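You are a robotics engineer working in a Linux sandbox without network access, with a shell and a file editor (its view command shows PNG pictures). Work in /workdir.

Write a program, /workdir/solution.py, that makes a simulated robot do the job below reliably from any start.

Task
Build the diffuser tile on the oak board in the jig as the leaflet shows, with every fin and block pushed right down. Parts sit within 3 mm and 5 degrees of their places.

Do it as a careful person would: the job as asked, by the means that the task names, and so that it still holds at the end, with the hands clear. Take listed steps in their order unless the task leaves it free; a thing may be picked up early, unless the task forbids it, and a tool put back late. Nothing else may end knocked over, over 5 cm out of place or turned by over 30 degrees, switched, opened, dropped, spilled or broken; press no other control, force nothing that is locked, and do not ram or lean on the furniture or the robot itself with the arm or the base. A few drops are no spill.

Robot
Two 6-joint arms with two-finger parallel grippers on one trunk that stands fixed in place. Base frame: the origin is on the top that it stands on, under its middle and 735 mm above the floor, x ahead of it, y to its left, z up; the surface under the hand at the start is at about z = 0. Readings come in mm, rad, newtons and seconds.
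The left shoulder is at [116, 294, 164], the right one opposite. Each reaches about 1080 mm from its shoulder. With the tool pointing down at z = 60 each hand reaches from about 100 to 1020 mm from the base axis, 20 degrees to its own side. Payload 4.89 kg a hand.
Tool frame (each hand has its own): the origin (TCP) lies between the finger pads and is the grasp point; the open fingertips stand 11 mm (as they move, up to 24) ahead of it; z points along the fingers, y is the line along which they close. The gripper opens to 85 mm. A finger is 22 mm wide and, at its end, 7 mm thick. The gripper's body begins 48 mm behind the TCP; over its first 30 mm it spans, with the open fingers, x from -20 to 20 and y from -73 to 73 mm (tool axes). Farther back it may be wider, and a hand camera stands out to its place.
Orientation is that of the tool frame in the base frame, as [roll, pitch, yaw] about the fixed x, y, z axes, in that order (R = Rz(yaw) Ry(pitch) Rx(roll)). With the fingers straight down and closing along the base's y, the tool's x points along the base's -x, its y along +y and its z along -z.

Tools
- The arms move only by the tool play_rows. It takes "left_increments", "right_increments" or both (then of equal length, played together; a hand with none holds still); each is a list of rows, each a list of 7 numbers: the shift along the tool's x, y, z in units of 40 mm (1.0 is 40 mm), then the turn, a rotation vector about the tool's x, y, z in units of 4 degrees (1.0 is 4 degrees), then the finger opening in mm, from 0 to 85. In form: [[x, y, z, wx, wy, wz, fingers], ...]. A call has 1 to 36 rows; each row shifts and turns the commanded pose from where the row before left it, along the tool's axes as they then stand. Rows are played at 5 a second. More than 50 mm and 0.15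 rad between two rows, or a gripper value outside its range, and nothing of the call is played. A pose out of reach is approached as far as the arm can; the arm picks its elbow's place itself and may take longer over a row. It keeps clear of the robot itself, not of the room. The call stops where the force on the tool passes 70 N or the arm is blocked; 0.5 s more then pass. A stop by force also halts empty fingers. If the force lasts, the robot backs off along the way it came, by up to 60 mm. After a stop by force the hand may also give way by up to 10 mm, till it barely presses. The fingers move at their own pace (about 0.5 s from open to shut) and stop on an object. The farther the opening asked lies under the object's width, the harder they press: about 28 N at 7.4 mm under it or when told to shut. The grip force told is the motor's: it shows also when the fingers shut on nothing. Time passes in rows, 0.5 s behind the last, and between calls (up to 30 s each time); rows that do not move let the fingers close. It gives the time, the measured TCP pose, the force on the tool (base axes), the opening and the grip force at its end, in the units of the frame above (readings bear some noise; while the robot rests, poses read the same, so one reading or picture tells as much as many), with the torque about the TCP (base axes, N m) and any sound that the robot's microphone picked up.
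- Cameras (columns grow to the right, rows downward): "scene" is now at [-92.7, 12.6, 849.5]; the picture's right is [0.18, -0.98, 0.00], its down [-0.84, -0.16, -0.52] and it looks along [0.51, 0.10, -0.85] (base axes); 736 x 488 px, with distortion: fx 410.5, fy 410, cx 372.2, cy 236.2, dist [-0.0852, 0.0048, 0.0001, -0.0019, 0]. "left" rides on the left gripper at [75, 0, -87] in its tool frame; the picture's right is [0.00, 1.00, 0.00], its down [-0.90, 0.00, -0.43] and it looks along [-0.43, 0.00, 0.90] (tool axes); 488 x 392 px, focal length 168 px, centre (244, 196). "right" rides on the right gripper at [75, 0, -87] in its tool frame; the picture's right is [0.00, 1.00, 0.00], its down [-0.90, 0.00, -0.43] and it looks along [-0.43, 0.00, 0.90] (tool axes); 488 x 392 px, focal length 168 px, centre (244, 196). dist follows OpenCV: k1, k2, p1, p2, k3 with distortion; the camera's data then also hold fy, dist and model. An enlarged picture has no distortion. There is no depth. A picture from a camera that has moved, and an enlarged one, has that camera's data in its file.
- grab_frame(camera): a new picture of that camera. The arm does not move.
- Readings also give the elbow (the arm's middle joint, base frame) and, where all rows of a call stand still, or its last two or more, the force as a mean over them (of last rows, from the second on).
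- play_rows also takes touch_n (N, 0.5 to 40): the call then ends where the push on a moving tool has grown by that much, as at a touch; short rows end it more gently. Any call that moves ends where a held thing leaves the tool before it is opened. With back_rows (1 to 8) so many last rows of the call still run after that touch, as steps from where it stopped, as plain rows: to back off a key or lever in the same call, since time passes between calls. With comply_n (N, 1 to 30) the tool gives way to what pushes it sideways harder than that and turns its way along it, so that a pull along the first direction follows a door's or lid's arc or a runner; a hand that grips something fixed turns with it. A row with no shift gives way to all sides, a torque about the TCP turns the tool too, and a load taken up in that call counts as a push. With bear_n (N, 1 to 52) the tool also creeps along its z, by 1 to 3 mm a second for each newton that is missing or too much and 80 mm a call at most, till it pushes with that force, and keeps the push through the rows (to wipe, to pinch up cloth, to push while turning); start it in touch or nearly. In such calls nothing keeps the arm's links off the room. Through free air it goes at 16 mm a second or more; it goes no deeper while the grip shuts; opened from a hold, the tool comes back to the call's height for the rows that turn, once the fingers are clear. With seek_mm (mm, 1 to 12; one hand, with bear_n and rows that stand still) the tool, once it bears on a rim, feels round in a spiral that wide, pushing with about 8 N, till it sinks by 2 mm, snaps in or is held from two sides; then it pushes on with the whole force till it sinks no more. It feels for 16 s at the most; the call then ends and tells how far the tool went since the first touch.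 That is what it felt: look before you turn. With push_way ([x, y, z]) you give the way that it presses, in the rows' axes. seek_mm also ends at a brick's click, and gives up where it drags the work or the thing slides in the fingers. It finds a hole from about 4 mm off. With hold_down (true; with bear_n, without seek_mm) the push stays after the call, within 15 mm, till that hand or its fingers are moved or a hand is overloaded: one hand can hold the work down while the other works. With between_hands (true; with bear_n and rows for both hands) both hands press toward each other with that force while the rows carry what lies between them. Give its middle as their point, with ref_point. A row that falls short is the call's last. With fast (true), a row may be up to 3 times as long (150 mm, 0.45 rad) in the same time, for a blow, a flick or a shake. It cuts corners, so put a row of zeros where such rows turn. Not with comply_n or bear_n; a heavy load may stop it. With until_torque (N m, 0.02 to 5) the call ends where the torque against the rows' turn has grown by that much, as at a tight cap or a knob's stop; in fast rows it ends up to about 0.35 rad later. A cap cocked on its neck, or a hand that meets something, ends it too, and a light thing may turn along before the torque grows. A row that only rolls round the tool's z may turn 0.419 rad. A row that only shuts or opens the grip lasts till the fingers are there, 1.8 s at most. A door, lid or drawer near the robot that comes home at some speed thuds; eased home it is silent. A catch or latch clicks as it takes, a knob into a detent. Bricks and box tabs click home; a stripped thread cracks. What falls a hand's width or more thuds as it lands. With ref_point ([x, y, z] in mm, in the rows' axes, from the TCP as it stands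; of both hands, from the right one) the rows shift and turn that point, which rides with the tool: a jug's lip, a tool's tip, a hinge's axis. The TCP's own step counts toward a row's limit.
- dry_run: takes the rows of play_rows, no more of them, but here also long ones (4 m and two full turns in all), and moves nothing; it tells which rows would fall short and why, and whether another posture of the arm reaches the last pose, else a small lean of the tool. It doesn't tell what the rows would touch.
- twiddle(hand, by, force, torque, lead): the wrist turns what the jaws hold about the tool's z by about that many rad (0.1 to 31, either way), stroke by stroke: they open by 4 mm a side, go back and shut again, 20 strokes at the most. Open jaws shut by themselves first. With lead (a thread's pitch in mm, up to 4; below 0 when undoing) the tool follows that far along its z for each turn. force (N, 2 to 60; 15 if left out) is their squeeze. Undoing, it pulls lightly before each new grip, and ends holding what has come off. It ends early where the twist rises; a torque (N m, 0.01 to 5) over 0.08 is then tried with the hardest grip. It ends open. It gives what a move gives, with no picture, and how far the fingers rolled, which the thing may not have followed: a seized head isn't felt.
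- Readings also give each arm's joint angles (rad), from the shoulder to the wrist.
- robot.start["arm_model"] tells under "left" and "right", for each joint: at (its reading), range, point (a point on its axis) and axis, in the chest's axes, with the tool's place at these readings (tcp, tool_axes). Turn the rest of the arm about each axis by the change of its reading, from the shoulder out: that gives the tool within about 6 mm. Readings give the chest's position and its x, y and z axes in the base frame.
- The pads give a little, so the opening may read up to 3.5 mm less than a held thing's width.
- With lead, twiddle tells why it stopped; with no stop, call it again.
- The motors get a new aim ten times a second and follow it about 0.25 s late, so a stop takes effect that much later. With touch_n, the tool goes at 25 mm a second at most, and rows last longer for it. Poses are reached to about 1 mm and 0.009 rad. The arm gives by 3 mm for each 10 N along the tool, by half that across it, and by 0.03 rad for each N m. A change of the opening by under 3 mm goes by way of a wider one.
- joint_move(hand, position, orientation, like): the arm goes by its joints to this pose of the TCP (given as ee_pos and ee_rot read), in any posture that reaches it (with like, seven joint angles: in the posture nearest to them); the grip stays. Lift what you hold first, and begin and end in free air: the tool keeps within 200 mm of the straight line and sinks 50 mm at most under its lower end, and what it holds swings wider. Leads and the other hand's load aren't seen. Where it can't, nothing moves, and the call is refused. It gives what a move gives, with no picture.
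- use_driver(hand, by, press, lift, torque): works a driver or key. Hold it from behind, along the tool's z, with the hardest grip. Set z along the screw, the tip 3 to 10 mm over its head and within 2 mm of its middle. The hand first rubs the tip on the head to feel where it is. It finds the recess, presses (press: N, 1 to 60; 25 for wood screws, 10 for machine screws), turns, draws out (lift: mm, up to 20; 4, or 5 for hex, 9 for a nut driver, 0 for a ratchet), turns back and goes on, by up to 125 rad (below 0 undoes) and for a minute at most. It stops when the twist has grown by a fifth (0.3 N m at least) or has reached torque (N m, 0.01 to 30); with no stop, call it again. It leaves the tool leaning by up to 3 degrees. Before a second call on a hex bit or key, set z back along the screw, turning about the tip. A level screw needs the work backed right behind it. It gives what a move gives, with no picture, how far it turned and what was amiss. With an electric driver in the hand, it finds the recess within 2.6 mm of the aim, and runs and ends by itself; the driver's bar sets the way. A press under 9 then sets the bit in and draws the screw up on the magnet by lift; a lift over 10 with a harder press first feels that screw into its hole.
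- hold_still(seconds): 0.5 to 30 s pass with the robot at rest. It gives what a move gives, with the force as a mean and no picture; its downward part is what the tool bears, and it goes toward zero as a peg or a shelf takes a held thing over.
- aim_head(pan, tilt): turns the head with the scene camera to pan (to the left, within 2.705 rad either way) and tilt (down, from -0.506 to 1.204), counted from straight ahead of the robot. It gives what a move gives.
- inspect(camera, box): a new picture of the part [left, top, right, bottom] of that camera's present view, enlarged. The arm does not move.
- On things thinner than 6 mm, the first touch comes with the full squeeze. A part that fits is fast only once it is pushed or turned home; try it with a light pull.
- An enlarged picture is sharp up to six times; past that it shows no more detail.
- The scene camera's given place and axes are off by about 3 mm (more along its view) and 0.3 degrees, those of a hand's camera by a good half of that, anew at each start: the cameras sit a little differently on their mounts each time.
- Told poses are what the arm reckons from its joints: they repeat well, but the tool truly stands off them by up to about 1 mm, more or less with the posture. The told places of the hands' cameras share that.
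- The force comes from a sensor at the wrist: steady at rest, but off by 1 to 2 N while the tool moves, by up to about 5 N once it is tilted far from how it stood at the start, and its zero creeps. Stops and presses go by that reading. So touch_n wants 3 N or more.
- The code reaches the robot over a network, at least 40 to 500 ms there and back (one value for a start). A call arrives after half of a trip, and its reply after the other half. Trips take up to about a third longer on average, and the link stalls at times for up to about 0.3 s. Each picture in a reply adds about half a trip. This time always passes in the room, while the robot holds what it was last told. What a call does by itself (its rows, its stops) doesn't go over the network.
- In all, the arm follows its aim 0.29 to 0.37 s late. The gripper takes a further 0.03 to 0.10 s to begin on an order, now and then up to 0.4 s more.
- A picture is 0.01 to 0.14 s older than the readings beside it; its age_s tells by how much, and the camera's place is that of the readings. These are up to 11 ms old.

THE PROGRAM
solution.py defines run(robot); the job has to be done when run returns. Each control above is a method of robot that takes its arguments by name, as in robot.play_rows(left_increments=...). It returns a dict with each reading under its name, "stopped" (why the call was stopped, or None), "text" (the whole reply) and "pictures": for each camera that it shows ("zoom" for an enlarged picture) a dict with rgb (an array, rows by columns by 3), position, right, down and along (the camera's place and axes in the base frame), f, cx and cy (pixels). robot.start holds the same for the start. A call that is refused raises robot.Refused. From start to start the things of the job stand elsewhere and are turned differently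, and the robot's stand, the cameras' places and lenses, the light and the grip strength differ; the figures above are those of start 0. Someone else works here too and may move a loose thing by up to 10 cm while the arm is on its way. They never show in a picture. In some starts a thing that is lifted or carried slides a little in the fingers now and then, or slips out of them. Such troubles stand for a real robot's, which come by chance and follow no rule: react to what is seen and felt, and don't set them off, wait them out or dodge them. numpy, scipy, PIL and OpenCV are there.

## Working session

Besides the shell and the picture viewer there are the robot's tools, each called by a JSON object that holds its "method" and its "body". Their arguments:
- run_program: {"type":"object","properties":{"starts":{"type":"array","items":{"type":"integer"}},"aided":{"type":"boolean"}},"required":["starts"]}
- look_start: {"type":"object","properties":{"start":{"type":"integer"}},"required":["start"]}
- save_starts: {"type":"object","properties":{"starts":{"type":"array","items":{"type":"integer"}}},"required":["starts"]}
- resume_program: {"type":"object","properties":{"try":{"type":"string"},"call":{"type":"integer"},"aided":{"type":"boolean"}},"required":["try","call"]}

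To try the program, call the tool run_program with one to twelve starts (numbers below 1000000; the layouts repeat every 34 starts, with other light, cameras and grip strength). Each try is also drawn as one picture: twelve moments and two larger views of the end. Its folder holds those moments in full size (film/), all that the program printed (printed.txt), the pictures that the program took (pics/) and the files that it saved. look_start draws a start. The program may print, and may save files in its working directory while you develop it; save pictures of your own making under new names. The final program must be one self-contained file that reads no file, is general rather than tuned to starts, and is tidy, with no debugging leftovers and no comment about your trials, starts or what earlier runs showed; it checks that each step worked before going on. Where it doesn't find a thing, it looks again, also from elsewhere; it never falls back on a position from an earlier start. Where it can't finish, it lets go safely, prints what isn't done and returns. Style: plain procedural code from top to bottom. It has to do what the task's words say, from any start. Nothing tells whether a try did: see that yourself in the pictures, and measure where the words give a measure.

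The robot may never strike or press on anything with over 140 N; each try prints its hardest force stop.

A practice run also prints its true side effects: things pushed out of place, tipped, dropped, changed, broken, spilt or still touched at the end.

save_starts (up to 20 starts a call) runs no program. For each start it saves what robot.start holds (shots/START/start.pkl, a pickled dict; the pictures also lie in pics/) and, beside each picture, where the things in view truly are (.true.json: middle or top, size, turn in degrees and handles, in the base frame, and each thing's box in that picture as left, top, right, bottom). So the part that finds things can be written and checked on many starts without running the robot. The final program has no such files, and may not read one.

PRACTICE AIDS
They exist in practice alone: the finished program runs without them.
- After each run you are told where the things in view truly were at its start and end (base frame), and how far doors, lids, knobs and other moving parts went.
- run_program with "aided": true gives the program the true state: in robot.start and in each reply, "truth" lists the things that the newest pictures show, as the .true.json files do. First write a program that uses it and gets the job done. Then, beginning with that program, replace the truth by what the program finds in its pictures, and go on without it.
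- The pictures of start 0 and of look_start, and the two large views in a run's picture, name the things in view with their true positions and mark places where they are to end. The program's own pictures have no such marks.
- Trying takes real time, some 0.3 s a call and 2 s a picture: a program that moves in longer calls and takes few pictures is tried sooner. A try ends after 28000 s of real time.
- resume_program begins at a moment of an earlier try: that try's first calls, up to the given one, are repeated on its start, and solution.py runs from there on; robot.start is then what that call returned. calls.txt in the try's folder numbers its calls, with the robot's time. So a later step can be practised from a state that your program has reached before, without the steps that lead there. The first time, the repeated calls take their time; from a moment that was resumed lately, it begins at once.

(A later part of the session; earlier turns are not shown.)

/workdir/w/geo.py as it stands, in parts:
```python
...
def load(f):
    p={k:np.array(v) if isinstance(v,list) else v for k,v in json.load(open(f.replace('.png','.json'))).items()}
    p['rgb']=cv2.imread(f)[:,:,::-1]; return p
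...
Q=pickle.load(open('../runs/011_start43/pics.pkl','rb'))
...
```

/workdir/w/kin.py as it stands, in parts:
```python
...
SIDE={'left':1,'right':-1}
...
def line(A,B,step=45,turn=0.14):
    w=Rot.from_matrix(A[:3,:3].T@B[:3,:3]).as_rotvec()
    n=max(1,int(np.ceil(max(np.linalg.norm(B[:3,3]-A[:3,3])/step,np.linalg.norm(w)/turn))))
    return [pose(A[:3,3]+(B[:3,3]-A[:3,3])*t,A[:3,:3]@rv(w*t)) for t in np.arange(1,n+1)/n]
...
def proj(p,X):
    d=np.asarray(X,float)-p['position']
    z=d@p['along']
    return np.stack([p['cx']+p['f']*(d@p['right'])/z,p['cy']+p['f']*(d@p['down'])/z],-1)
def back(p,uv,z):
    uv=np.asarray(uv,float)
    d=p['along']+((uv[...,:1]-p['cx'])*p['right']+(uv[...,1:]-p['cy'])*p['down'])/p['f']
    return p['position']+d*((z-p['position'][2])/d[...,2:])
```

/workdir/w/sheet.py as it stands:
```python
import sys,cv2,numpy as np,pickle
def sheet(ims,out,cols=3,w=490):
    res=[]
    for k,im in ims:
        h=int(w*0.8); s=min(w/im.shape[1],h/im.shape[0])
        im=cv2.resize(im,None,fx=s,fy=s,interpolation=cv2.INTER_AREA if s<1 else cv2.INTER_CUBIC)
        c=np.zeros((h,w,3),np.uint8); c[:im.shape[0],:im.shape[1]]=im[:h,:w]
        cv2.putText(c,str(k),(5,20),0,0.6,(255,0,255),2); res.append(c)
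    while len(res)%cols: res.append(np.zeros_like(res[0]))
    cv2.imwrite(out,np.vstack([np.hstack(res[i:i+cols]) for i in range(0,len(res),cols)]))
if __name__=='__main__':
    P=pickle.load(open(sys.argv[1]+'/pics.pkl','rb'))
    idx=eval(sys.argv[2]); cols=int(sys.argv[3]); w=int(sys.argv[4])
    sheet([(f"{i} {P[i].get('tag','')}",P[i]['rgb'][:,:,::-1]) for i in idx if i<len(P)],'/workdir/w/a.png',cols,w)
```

View /workdir/w/a.png

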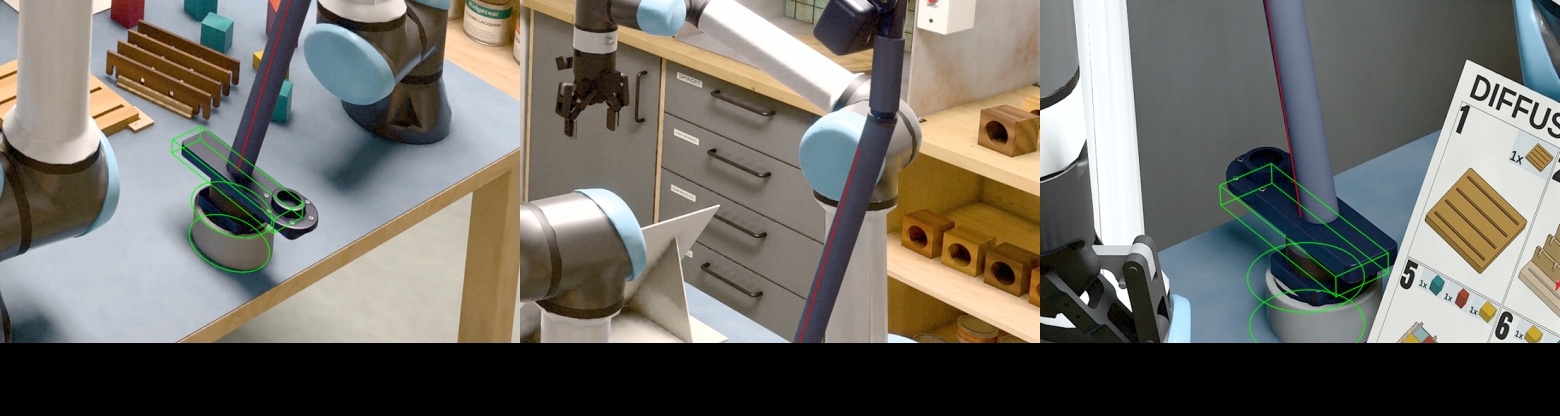

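View /workdir/w/b.png

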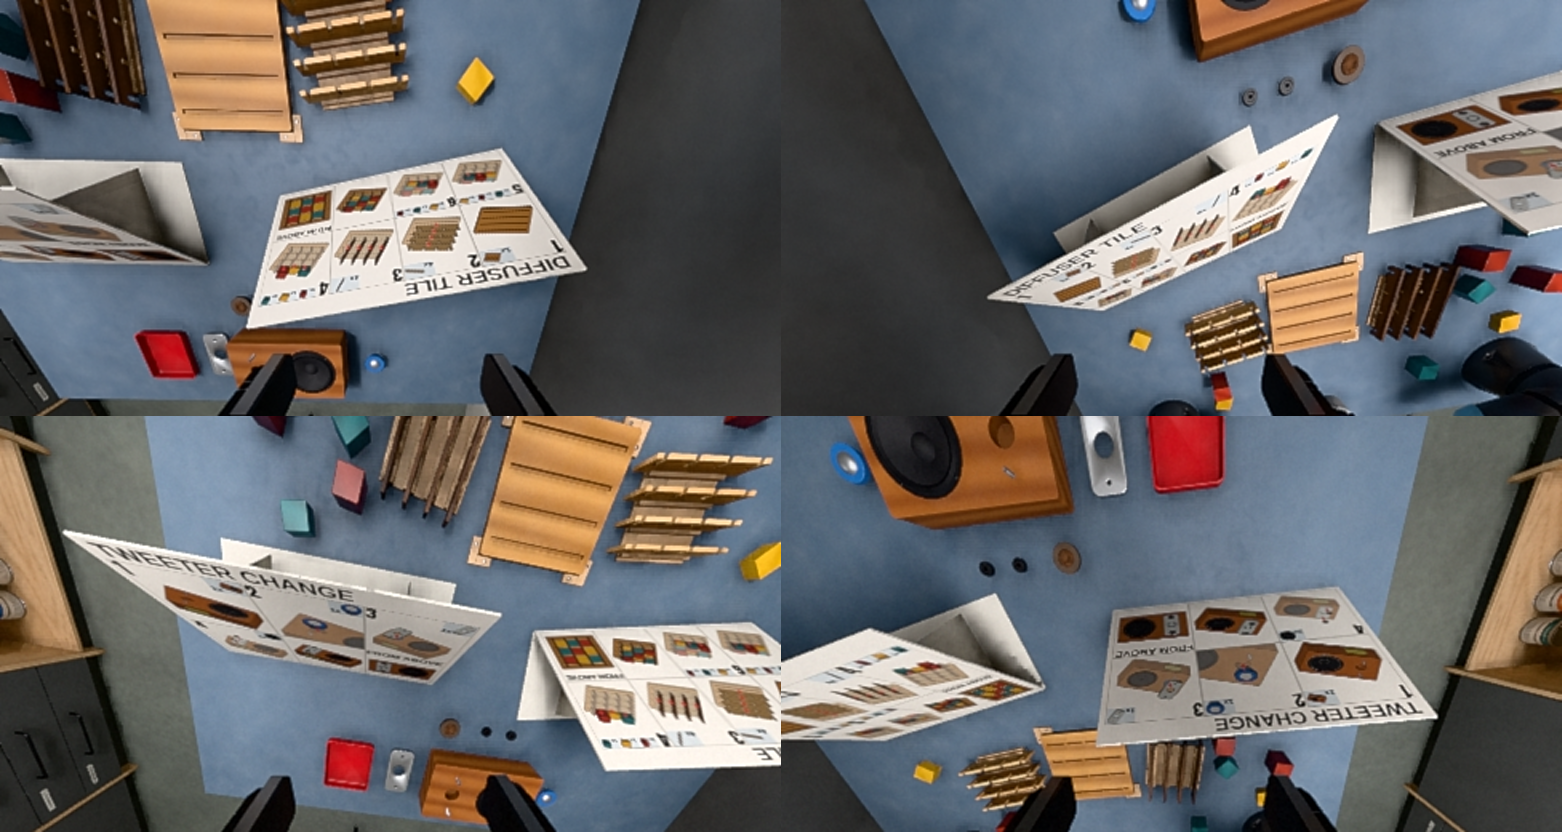

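```bash
cd /workdir/w; python3 - <<'E'
from geo import *
np.set_printoptions(precision=1,suppress=True)
f=lambda p,uv,z,o=(0,0):back(p,(np.array(uv,float)-o+.5)/1.6-.5,z)
a=f(Q[0],[(279,195),(502,149)],2); t=f(Q[0],[(247,327),(586,269)],265); print(a,t,np.linalg.norm(a[0]-a[1]),np.linalg.norm(t[0]-t[1]),np.linalg.norm((t.mean(0)-a.mean(0))[:2]))
b=f(Q[3],[(1249,126),(1055,232)],3,(781,0)); print(b,np.linalg.norm(b[0]-b[1]),np.linalg.norm((b.mean(0)-a.mean(0))[:2]))
a=f(Q[7],[(1114,611),(1339,588)],2,(781,416)); t=f(Q[7],[(1097,745),(1437,717)],265,(781,416)); print(a,t,np.linalg.norm(a[0]-a[1]),np.linalg.norm(t[0]-t[1]),np.linalg.norm((t.mean(0)-a.mean(0))[:2]))
b=f(Q[4],[(221,538),(456,583)],3,(0,416)); print(b,np.linalg.norm(b[0]-b[1]),np.linalg.norm((b.mean(0)-a.mean(0))[:2]))
P=pickle.load(open('../runs/006_start9/pics.pkl','rb'))
p=P[4]; print(back(p,[(66,40),(420,40),(120,372),(373,372)],18), back(p,[(42,14),(445,14),(103,382),(384,382)],10))
E
```

```text
[[522.2  80.6   2. ]
 [437.2 495.4   2. ]] [[669.  115.6 265. ]
 [584.  523.5 265. ]] 423.3788165278778 416.6829933104181 150.1289400365497
[[710.4 126.8   3. ]
 [625.1 530.7   3. ]] 412.8025414990666 192.39397256085266
[[ 662.   -86.3    2. ]
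 [ 662.7 -510.     2. ]] [[ 512.   -88.5  265. ]
 [ 512.8 -507.5  265. ]] 423.64061873326136 418.9670313792909 149.96533894397828
[[ 471.1 -511.4    3. ]
 [ 467.7  -90.8    3. ]] 420.59200497916066 192.94311418467447
[[419.4 -67.7  18. ]
 [232.5 -67.4  18. ]
 [421.8 121.6  18. ]
 [226.1 122.3  18. ]] [[432.9 -81.   10. ]
 [218.3 -80.6  10. ]
 [440.2 133.7  10. ]
 [212.4 134.5  10. ]]
```

```bash
cd /workdir/w; cat > col.py <<'E'
from kin import *
import json,glob
import colorsys
np.set_printoptions(precision=2,suppress=True,linewidth=200)
S=[]
for s in range(34):
    d=pickle.load(open(f'../shots/{s}/start.pkl','rb'))
    for h in SIDE: S.append((d['pictures'][h],json.load(open(f'../shots/{s}/pics/000_{h}.true.json'))['things']))
for f in glob.glob('../runs/011*/pics.pkl'):
    S+=[(p,p['truth']) for p in pickle.load(open(f,'rb')) if p['hand']!='scene']
D={}; tabs=[]
for p,th in S:
    im=p['rgb'].astype(float)+4
    m=(im[...,2]>1.25*im[...,0])&(im[...,2]>1.1*im[...,1])&(im[...,2]>60); m[208:]=0
    if m.sum()<2000: continue
    t=np.median(np.log(im[m]/im[m][:,1:2]),0); tabs.append(np.r_[t[[0,2]],np.median(im[m][:,1])])
    for o in th:
        if 'block' in o['name'] or 'fin' in o['name']:
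            for z in (o['foot_top_z'][1],o['centre'][2]):
                u=proj(p,[*o['centre'][:2],z])
                if 3<u[0]<484 and 3<u[1]<205:
                    c=im[int(u[1]),int(u[0])]; D.setdefault(o['name'],[]).append(np.r_[c,t])
tabs=np.array(tabs); print('table logR/G logB/G G',np.percentile(tabs,[0,10,50,90,100],axis=0))
t0=np.median(tabs,0)
img=np.full((700,900,3),255,np.uint8)
for (n,v),c in zip(sorted(D.items()),[(120,180,220),(160,160,0),(0,200,230),(0,0,255),(30,50,90)]):
    v=np.array(v); rgb=v[:,:3]*np.exp(-(v[:,3:]-[t0[0],0,t0[1]]))
    hsv=cv2.cvtColor((rgb/255).astype(np.float32)[None],cv2.COLOR_RGB2HSV)[0]; hsv[:,0]=(hsv[:,0]+60)%360-60
    print(n,len(v),*[np.percentile(hsv[:,k],[2,10,50,90,98]) for k in range(3)])
    for q in hsv: cv2.circle(img,(int((q[0]+40)*3.3),int(690-q[1]*680)),2,c,-1)
cv2.imwrite('a.png',img)
E
python3 col.py
```

```text
table logR/G logB/G G [[ -0.25   0.1   60.  ]
 [ -0.23   0.11 105.  ]
 [ -0.18   0.13 127.  ]
 [ -0.14   0.19 150.9 ]
 [ -0.12   0.22 191.  ]]
birch fin 320 [27.49 31.55 33.63 36.81 45.12] [0.2  0.31 0.55 0.9  0.94] [0.26 0.3  0.53 0.99 1.02]
medium teal block 172 [ 96.11 178.2  182.47 185.7  188.38] [0.15 0.26 0.48 0.76 0.91] [0.16 0.27 0.6  0.81 0.94]
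short yellow block 110 [34.76 38.94 42.05 43.61 48.64] [0.33 0.56 0.81 0.93 0.95] [0.25 0.75 0.89 0.99 1.02]
tall red block 157 [-7.83 -0.19  6.3  10.34 13.58] [0.19 0.36 0.71 0.9  0.94] [0.15 0.21 0.69 0.94 0.99]
walnut fin 477 [11.66 20.67 25.19 29.49 31.72] [0.16 0.31 0.48 0.88 0.91] [0.11 0.14 0.36 0.6  0.66]
```

```bash
cd /workdir && cat w/kin.py && cat w/efit.py
```

```text
import numpy as np, cv2, pickle
from scipy.spatial.transform import Rotation as Rot
SIDE={'left':1,'right':-1}
def pose(p=(0,0,0),R=np.eye(3)):
    T=np.eye(4); T[:3,:3]=R; T[:3,3]=p; return T
def rv(v): return Rot.from_rotvec(v).as_matrix()
DOWN=np.diag([-1.,1,-1])
def down(p,yaw,tilt=0): return pose(p,rv([0,0,yaw])@DOWN@rv([0,tilt,0]))
def tool(r,h): return pose(r[h+'_ee_pos'],Rot.from_euler('xyz',r[h+'_ee_rot']).as_matrix())
def fk(h,q):
    s=SIDE[h]; psi=-s*q[0]; H=rv([0,0,psi]); hd,l,z=H.T
    B=np.array([60,420*s,164.]); n=-s*l
    e=B+7*n+425*(np.sin(q[1])*hd+np.cos(q[1])*z)
    w1=e+392*(np.sin(q[1]+q[2])*hd+np.cos(q[1]+q[2])*z)
    a=q[1]+q[2]-q[3]
    A=H@rv([0,a,0])
    W=w1+127*n+100*A[:,0]
    R=A@rv([s*(q[4]-np.pi/2),0,0])@rv([0,0,s*q[5]])@DOWN
    return pose(W+242*R[:,2],R)
def line(A,B,step=45,turn=0.14):
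    w=Rot.from_matrix(A[:3,:3].T@B[:3,:3]).as_rotvec()
    n=max(1,int(np.ceil(max(np.linalg.norm(B[:3,3]-A[:3,3])/step,np.linalg.norm(w)/turn))))
    return [pose(A[:3,3]+(B[:3,3]-A[:3,3])*t,A[:3,:3]@rv(w*t)) for t in np.arange(1,n+1)/n]
def rows(A,Ts,g):
    out=[]
    for B in Ts:
        D=np.linalg.inv(A)@B
        out.append([*map(float,D[:3,3]/40),*map(float,np.degrees(Rot.from_matrix(D[:3,:3]).as_rotvec())/4),float(g)]); A=B
    return out
class Bot:
    def __init__(s,robot): s.robot=robot; s.r=robot.start; s.g={'left':85,'right':85}; s.pics=[]
    def T(s,h): return tool(s.r,h)
    def go(s,h,*Ts,g=None,step=45,still=0,**kw):
        if g is not None: s.g[h]=g
        A=s.T(h); P=[]
        for T in Ts: P+=line(P[-1] if P else A,T,step)
        P+=[P[-1] if P else A]*still
        rs=rows(A,P,s.g[h])
        for i in range(0,len(rs),36):
            s.r=s.robot.play_rows(**{h+'_increments':rs[i:i+36]},**kw)
            if s.r['stopped']: break
    def pic(s,h,box=None,tag=''):
        r=s.robot.grab_frame(camera=h) if box is None else s.robot.inspect(camera=h,box=list(box))
        p=r['pictures'][h if box is None else 'zoom']
        p=dict(p,T=s.T(h) if h!='scene' else None,hand=h,tag=tag,r={k:v for k,v in s.r.items() if k not in('pictures','text','truth')},truth=r.get('truth'))
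        s.pics.append(p); return p
    def save(s): pickle.dump(s.pics,open('pics.pkl','wb'))
def proj(p,X):
    d=np.asarray(X,float)-p['position']
    z=d@p['along']
    return np.stack([p['cx']+p['f']*(d@p['right'])/z,p['cy']+p['f']*(d@p['down'])/z],-1)
def back(p,uv,z):
    uv=np.asarray(uv,float)
    d=p['along']+((uv[...,:1]-p['cx'])*p['right']+(uv[...,1:]-p['cy'])*p['down'])/p['f']
    return p['position']+d*((z-p['position'][2])/d[...,2:])
from kin import *
from scipy.optimize import least_squares
def cam_of(p): return pose(p['position'],np.column_stack([p['right'],p['down'],p['along']]))
def pj(p,C,X):
    d=(X-C[:3,3])@C[:3,:3]
    return np.stack([p['cx']+p['f']*d[...,0]/d[...,2],p['cy']+p['f']*d[...,1]/d[...,2]],-1)
def delta(v): return pose(v[:3],rv(np.asarray(v[3:6])/200))
def measure(p,uv,uv2,R,pol=1,img=None):
    # returns offset along normal (left of direction), strength
    g=img if img is not None else cv2.GaussianBlur(p['rgb'].astype(np.float32).mean(2),(0,0),1.0)
    t=uv2-uv; t/=np.linalg.norm(t,axis=1,keepdims=True); n=np.stack([-t[:,1],t[:,0]],1)
    s=np.arange(-R-1,R+1.01,0.5)
    prof=0
    for a in (-2,0,2):
        q=(uv[:,None]+n[:,None]*s[None,:,None]+a*t[:,None]).astype(np.float32)
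        prof=prof+cv2.remap(g,q[...,0],q[...,1],cv2.INTER_LINEAR,borderMode=cv2.BORDER_REPLICATE)/3
    d=(prof[:,2:]-prof[:,:-2]); d=np.abs(d) if pol==0 else d*pol
    k=np.clip(d.argmax(1),1,d.shape[1]-2); i=np.arange(len(k))
    a,b,c=d[i,k-1],d[i,k],d[i,k+1]
    off=s[1:-1][k]+0.25*(a-c)/np.minimum(a-2*b+c,-1e-6).clip(None,-1e-6)
    H,W=g.shape
    ok=(uv[:,0]>R+3)&(uv[:,0]<W-R-3)&(uv[:,1]>R+3)&(uv[:,1]<H-R-3)&(b>2)&(b>=a)&(b>=c)
    return uv+n*off[:,None],n,ok
```

```bash
cd /workdir && cat w/exp1.py && cat w/sheet.py && cat w/geo.py && ls runs w src && cat solution.py | tail -60
```

```text
from scipy.optimize import least_squares
np.set_printoptions(precision=2,suppress=True,linewidth=160)
MOUNT=pose([75,0,-86.6],np.array([[0,-0.9026,-0.4305],[1,0,0],[0,-0.4305,0.9026]]))
def calib(V,c,yaw):
    def model(x):
        A=[];B=[]
        for k in range(4):
            y=(k-1.5)*47; cc=np.array([[-84,y-3.45],[84,y-3.45],[84,y+3.45],[-84,y+3.45],[-84,y-3.45]])
            for j in range(4):
                for t in (np.linspace(0.05,0.95,14) if j%2==0 else np.linspace(0.35,0.65,3)):
                    A.append(cc[j]+(cc[j+1]-cc[j])*t); B.append(cc[j]+(cc[j+1]-cc[j])*(t+0.01))
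        return np.c_[A,np.zeros(len(A))],np.c_[B,np.zeros(len(A))]
    A0,B0=model(0)
    W=lambda x,A:A@rv([0,0,x[3]/100]).T+x[:3]
    x=np.r_[c,yaw*100,np.zeros(6)]
    for R in (16,12,8,5,3,3):
        M=[measure(p,pj(p,p['T']@MOUNT@delta(x[4:]),W(x,A0)),pj(p,p['T']@MOUNT@delta(x[4:]),W(x,B0)),R,1) for p in V]
        def res(x,full=False):
            o=[((pj(p,p['T']@MOUNT@delta(x[4:]),W(x,A0))-q)*n).sum(1)[ok] for p,(q,n,ok) in zip(V,M)]
            return o if full else np.concatenate(o+[x[4:]*0.2,[(x[2]-c[2])*0.5]])
        x=least_squares(res,x,loss='soft_l1',f_scale=R/6).x
    print('calib',x,[round(float(np.median(np.abs(o))),2) for o in res(x,True)])
    return pose(x[:3],rv([0,0,x[3]/100])),MOUNT@delta(x[4:])
def do_calib(b,h,c,yaw,yaws):
    V=[]
    for y in yaws:
        b.go(h,down([c[0],c[1],140],np.radians(y)),still=1)
        V.append(b.pic(h,[114,50,374,259],'cal'))
    return calib(V,np.r_[c,18],yaw)
import sys,cv2,numpy as np,pickle
def sheet(ims,out,cols=3,w=490):
    res=[]
    for k,im in ims:
        h=int(w*0.8); s=min(w/im.shape[1],h/im.shape[0])
        im=cv2.resize(im,None,fx=s,fy=s,interpolation=cv2.INTER_AREA if s<1 else cv2.INTER_CUBIC)
        c=np.zeros((h,w,3),np.uint8); c[:im.shape[0],:im.shape[1]]=im[:h,:w]
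        cv2.putText(c,str(k),(5,20),0,0.6,(255,0,255),2); res.append(c)
    while len(res)%cols: res.append(np.zeros_like(res[0]))
    cv2.imwrite(out,np.vstack([np.hstack(res[i:i+cols]) for i in range(0,len(res),cols)]))
if __name__=='__main__':
    P=pickle.load(open(sys.argv[1]+'/pics.pkl','rb'))
    idx=eval(sys.argv[2]); cols=int(sys.argv[3]); w=int(sys.argv[4])
    sheet([(f"{i} {P[i].get('tag','')}",P[i]['rgb'][:,:,::-1]) for i in idx if i<len(P)],'/workdir/w/a.png',cols,w)
from kin import *
from sheet import sheet
import json,glob
def load(f):
    p={k:np.array(v) if isinstance(v,list) else v for k,v in json.load(open(f.replace('.png','.json'))).items()}
    p['rgb']=cv2.imread(f)[:,:,::-1]; return p
def seg(im,p,A,B,c=(0,255,0)):
    u=proj(p,np.array([A,B],float)); cv2.line(im,tuple((u[0]*8).astype(int)),tuple((u[1]*8).astype(int)),c,1,cv2.LINE_AA,3)
def box(im,p,lo,hi):
    import itertools
    C=np.array(list(itertools.product(*zip(lo,hi))),float)
    for i in range(8):
        for b in (1,2,4):
            if not i&b: seg(im,p,C[i],C[i|b])
P=pickle.load(open('../runs/011_start37/pics.pkl','rb'))
Q=pickle.load(open('../runs/011_start43/pics.pkl','rb'))
if __name__=='__main__':
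    V=[P[8],P[9],load('../runs/011_start44/pics/026_zoom.png')]
    ims=[]
    for p in V:
        im=np.clip((p['rgb'][:,:,::-1]/255.)**0.6*255,0,255).astype(np.uint8).copy()
        box(im,p,(-85,-27,88),(80,27,108)); seg(im,p,(-5,0,108),(-135,0,720),(0,0,255))
        for z in (0,50):
            for a in np.arange(0,6.28,.2): seg(im,p,(50*np.cos(a),50*np.sin(a),z),(50*np.cos(a+.2),50*np.sin(a+.2),z))
        ims.append(('',im))
    sheet(ims,'a.png',3,520)
    ims=[]
    for p in (Q[0],Q[3],Q[4],Q[7]):
        im=cv2.resize(p['rgb'][:260,:,::-1],None,fx=1.6,fy=1.6,interpolation=cv2.INTER_CUBIC); ims.append(im)
    cv2.imwrite('b.png',np.vstack([np.hstack(ims[:2]),np.hstack(ims[2:])]))
runs:
002_start1
004_start9
005_start21
005_start25
005_start3
005_start4
005_start40
005_start55
006_start9
007_start0
008_start0
009_start0
010_start0
011_start34
011_start37
011_start38
011_start43
011_start44
011_start55
011_start59
011_start61

src:

w:
a.png
b.png
board1.py
col.py
efit.py
exp1.py
geo.py
kin.py
lay.py
lib1.py
m.png
m0.png
m12.png
m18.png
m24.png
m30.png
m6.png
mont.py
reach.py
sheet.py
t1.py
t2.py
def delta(v): return pose(v[:3],rv(np.asarray(v[3:6])/200))
def measure(p,uv,uv2,R,pol=1,img=None):
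    # returns offset along normal (left of direction), strength
    g=img if img is not None else cv2.GaussianBlur(p['rgb'].astype(np.float32).mean(2),(0,0),1.0)
    t=uv2-uv; t/=np.linalg.norm(t,axis=1,keepdims=True); n=np.stack([-t[:,1],t[:,0]],1)
    s=np.arange(-R-1,R+1.01,0.5)
    prof=0
    for a in (-2,0,2):
        q=(uv[:,None]+n[:,None]*s[None,:,None]+a*t[:,None]).astype(np.float32)
        prof=prof+cv2.remap(g,q[...,0],q[...,1],cv2.INTER_LINEAR,borderMode=cv2.BORDER_REPLICATE)/3
    d=(prof[:,2:]-prof[:,:-2]); d=np.abs(d) if pol==0 else d*pol
    k=np.clip(d.argmax(1),1,d.shape[1]-2); i=np.arange(len(k))
    a,b,c=d[i,k-1],d[i,k],d[i,k+1]
    off=s[1:-1][k]+0.25*(a-c)/np.minimum(a-2*b+c,-1e-6).clip(None,-1e-6)
    H,W=g.shape
    ok=(uv[:,0]>R+3)&(uv[:,0]<W-R-3)&(uv[:,1]>R+3)&(uv[:,1]<H-R-3)&(b>2)&(b>=a)&(b>=c)
    return uv+n*off[:,None],n,ok
from scipy.optimize import least_squares
np.set_printoptions(precision=2,suppress=True,linewidth=160)
MOUNT=pose([75,0,-86.6],np.array([[0,-0.9026,-0.4305],[1,0,0],[0,-0.4305,0.9026]]))
def calib(V,c,yaw):
    def model(x):
        A=[];B=[]
        for k in range(4):
            y=(k-1.5)*47; cc=np.array([[-84,y-3.45],[84,y-3.45],[84,y+3.45],[-84,y+3.45],[-84,y-3.45]])
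            for j in range(4):
                for t in (np.linspace(0.05,0.95,14) if j%2==0 else np.linspace(0.35,0.65,3)):
                    A.append(cc[j]+(cc[j+1]-cc[j])*t); B.append(cc[j]+(cc[j+1]-cc[j])*(t+0.01))
        return np.c_[A,np.zeros(len(A))],np.c_[B,np.zeros(len(A))]
    A0,B0=model(0)
    W=lambda x,A:A@rv([0,0,x[3]/100]).T+x[:3]
    x=np.r_[c,yaw*100,np.zeros(6)]
    for R in (16,12,8,5,3,3):
        M=[measure(p,pj(p,p['T']@MOUNT@delta(x[4:]),W(x,A0)),pj(p,p['T']@MOUNT@delta(x[4:]),W(x,B0)),R,1) for p in V]
        def res(x,full=False):
            o=[((pj(p,p['T']@MOUNT@delta(x[4:]),W(x,A0))-q)*n).sum(1)[ok] for p,(q,n,ok) in zip(V,M)]
            return o if full else np.concatenate(o+[x[4:]*0.2,[(x[2]-c[2])*0.5]])
        x=least_squares(res,x,loss='soft_l1',f_scale=R/6).x
    print('calib',x,[round(float(np.median(np.abs(o))),2) for o in res(x,True)])
    return pose(x[:3],rv([0,0,x[3]/100])),MOUNT@delta(x[4:])
def do_calib(b,h,c,yaw,yaws):
    V=[]
    for y in yaws:
        b.go(h,down([c[0],c[1],140],np.radians(y)),still=1)
        V.append(b.pic(h,[114,50,374,259],'cal'))
    return calib(V,np.r_[c,18],yaw)
def run(robot):
    b=Bot(robot)
    for h in SIDE:
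        b.go(h,down([*b.T(h)[:2,3],480],0))
    for h in SIDE:
        p=b.T(h)[:3,3]; psi=-SIDE[h]*b.r[h+'_joint angles'][0]
        for a in (0,-90,0,90,165):
            b.go(h,down(p,psi+np.radians(a)),still=1)
            if a or not b.pics or b.pics[-1]['hand']!=h: b.pic(h,None,f'{h} {a}')
    s=robot.start['pictures']['scene']
    if 'head pan, tilt' not in robot.start:
        for X,w in (([0,0,150],60),([0,0,650],70),(b.T('left')[:3,3]+[0,0,80],45)):
            u=proj(s,X); b.pic('scene',[int(u[0]-w),int(u[1]-w*.66),int(u[0]+w),int(u[1]+w*.66)],'scene')
    b.save()
```

View /workdir/start0/pics/000_scene.png

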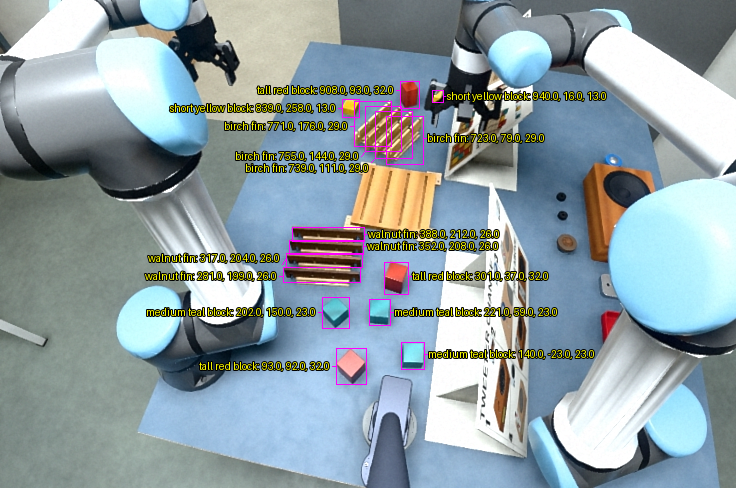

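```bash
cd /workdir && python3 w/sheet.py runs/011_start34 "range(8)" 4 488 && cat w/lay.py && cat w/col.py && cat shots/0/pics/*scene.true.json 2>/dev/null | head -c 1500; ls shots/0 shots/0/pics
```

```text
import pickle, numpy as np, json,glob
np.set_printoptions(precision=2,suppress=True,linewidth=200)
other=set()
for s in range(34):
    d=pickle.load(open(f'shots/{s}/start.pkl','rb'))
    p=d['pictures']['scene']
    th={}
    for f in glob.glob(f'shots/{s}/pics/*.true.json'):
        for t in json.load(open(f))['things']:
            th[(t['name'],tuple(t['centre']))]=t
    names=[k[0] for k in th]
    w=np.mean([k[1] for k in th if k[0]=='walnut fin'],0); b=np.mean([k[1] for k in th if k[0]=='birch fin'],0)
    for k,t in th.items():
        if 'fin' not in k[0] and 'block' not in k[0]: print('   ',t)
    print(s,'cam',p['position'].round(),round(p['f']),'head' if d.get('head pan, tilt') else 'room','L',np.round(d['left_ee_pos']),'R',np.round(d['right_ee_pos']),'w',w[:2].round(),'b',b[:2].round(),[names.count(n) for n in ('tall red block','medium teal block','short yellow block')], d['arm_model']['left']['point'][0][:2], d['pictures']['left']['f'])
from kin import *
import json,glob
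import colorsys
np.set_printoptions(precision=2,suppress=True,linewidth=200)
S=[]
for s in range(34):
    d=pickle.load(open(f'../shots/{s}/start.pkl','rb'))
    for h in SIDE: S.append((d['pictures'][h],json.load(open(f'../shots/{s}/pics/000_{h}.true.json'))['things']))
for f in glob.glob('../runs/011*/pics.pkl'):
    S+=[(p,p['truth']) for p in pickle.load(open(f,'rb')) if p['hand']!='scene']
D={}; tabs=[]
for p,th in S:
    im=p['rgb'].astype(float)+4
    m=(im[...,2]>1.25*im[...,0])&(im[...,2]>1.1*im[...,1])&(im[...,2]>60); m[208:]=0
    if m.sum()<2000: continue
    t=np.median(np.log(im[m]/im[m][:,1:2]),0); tabs.append(np.r_[t[[0,2]],np.median(im[m][:,1])])
    for o in th:
        if 'block' in o['name'] or 'fin' in o['name']:
            for z in (o['foot_top_z'][1],o['centre'][2]):
                u=proj(p,[*o['centre'][:2],z])
                if 3<u[0]<484 and 3<u[1]<205:
                    c=im[int(u[1]),int(u[0])]; D.setdefault(o['name'],[]).append(np.r_[c,t])
tabs=np.array(tabs); print('table logR/G logB/G G',np.percentile(tabs,[0,10,50,90,100],axis=0))
t0=np.median(tabs,0)
img=np.full((700,900,3),255,np.uint8)
for (n,v),c in zip(sorted(D.items()),[(120,180,220),(160,160,0),(0,200,230),(0,0,255),(30,50,90)]):
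    v=np.array(v); rgb=v[:,:3]*np.exp(-(v[:,3:]-[t0[0],0,t0[1]]))
    hsv=cv2.cvtColor((rgb/255).astype(np.float32)[None],cv2.COLOR_RGB2HSV)[0]; hsv[:,0]=(hsv[:,0]+60)%360-60
    print(n,len(v),*[np.percentile(hsv[:,k],[2,10,50,90,98]) for k in range(3)])
    for q in hsv: cv2.circle(img,(int((q[0]+40)*3.3),int(690-q[1]*680)),2,c,-1)
cv2.imwrite('a.png',img)
{"time_s": 0.0, "things": [{"name": "birch fin", "centre": [771.0, 176.0, 29.0], "size": [167.0, 6.0, 46.0], "yaw": 154.0, "tilt": 0, "foot_top_z": [6.0, 52.0], "box": [354, 101, 391, 146]}, {"name": "walnut fin", "centre": [388.0, 212.0, 26.0], "size": [167.0, 6.0, 40.0], "yaw": -83.0, "tilt": 0, "foot_top_z": [6.0, 46.0], "box": [292, 227, 364, 241]}, {"name": "birch fin", "centre": [755.0, 144.0, 29.0], "size": [167.0, 6.0, 46.0], "yaw": 154.0, "tilt": 0, "foot_top_z": [6.0, 52.0], "box": [365, 106, 401, 151]}, {"name": "walnut fin", "centre": [352.0, 208.0, 26.0], "size": [167.0, 6.0, 40.0], "yaw": -83.0, "tilt": 0, "foot_top_z": [6.0, 46.0], "box": [289, 240, 363, 254]}, {"name": "birch fin", "centre": [739.0, 111.0, 29.0], "size": [167.0, 6.0, 46.0], "yaw": 154.0, "tilt": 0, "foot_top_z": [6.0, 52.0], "box": [375, 111, 412, 158]}, {"name": "walnut fin", "centre": [317.0, 204.0, 26.0], "size": [167.0, 6.0, 40.0], "yaw": -83.0, "tilt": 0, "foot_top_z": [6.0, 46.0], "box": [286, 253, 362, 267]}, {"name": "birch fin", "centre": [723.0, 79.0, 29.0], "size": [167.0, 6.0, 46.0], "yaw": 154.0, "tilt": 0, "foot_top_z": [6.0, 52.0], "box": [386, 116, 423, 164]}, {"name": "walnut fin", "centre": [281.0, 199.0, 26.0], "size": [167.0, 6.0, 40.0], "yaw": -83.0, "tilt": 0, "foot_top_z": [6.0, 46.0], "box": [283, 267, 360, 282]}, {"name": "medium teal block", "centre": [221.0, 59.0, 23.0], "size": [40.0, 40.0, 46.0], "yaw": -174.0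, "tilt": 0, "foot_top_z": [0.0, 46.0], "box": [369, 299shots/0:
pics
start.pkl

shots/0/pics:
000_left.json
000_left.png
000_left.true.json
000_right.json
000_right.png
000_right.true.json
000_scene.json
000_scene.png
000_scene.true.json
```

View /workdir/w/a.png

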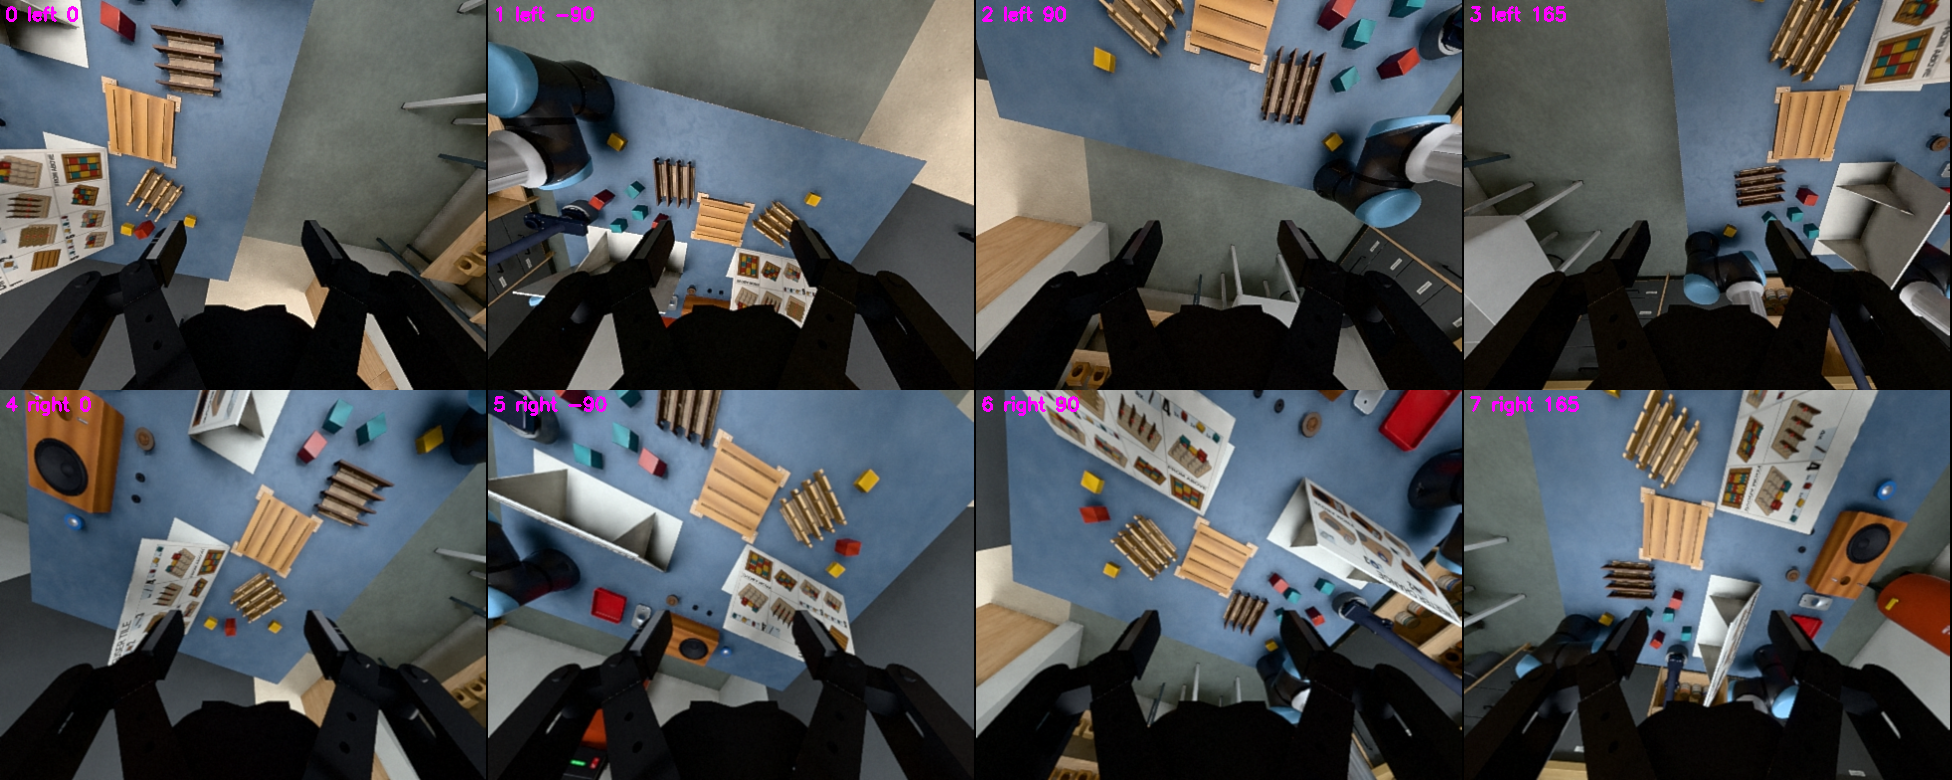

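```bash
cd /workdir && python3 - <<'E'
import pickle
P=pickle.load(open('runs/010_start0/pics.pkl','rb'))
print([(i,p['tag'],round(p['f'])) for i,p in enumerate(P)])
E
```

```text
[(0, 'rack', 314), (1, 'held', 387), (2, 'heldB', 387), (3, 'rack', 314), (4, 'held', 387), (5, 'heldB', 387), (6, 'rack', 314), (7, 'held', 387), (8, 'heldB', 387), (9, 'birch done', 314), (10, 'side', 168), (11, 'side', 585), (12, 'side', 585), (13, 'rack', 314), (14, 'held', 387), (15, 'heldB', 387), (16, 'scene', 2199), (17, 'rack', 314), (18, 'held', 387), (19, 'heldB', 387), (20, 'rack', 314), (21, 'held', 387), (22, 'heldB', 387), (23, 'rack', 314), (24, 'held', 387), (25, 'heldB', 387), (26, 'walnut done', 314), (27, 'block', 409), (28, 'block', 365), (29, 'held', 438), (30, 'heldB', 438), (31, 'block', 409), (32, 'block', 365), (33, 'held', 438), (34, 'heldB', 438), (35, 'block', 409), (36, 'block', 365), (37, 'held', 438), (38, 'heldB', 438), (39, 'done', 314)]
```

```bash
cd /workdir && python3 w/sheet.py runs/010_start0 "[0,1,2,13,14,15,27,29,30,34,38,39]" 4 488
```

```text
(no output)
```

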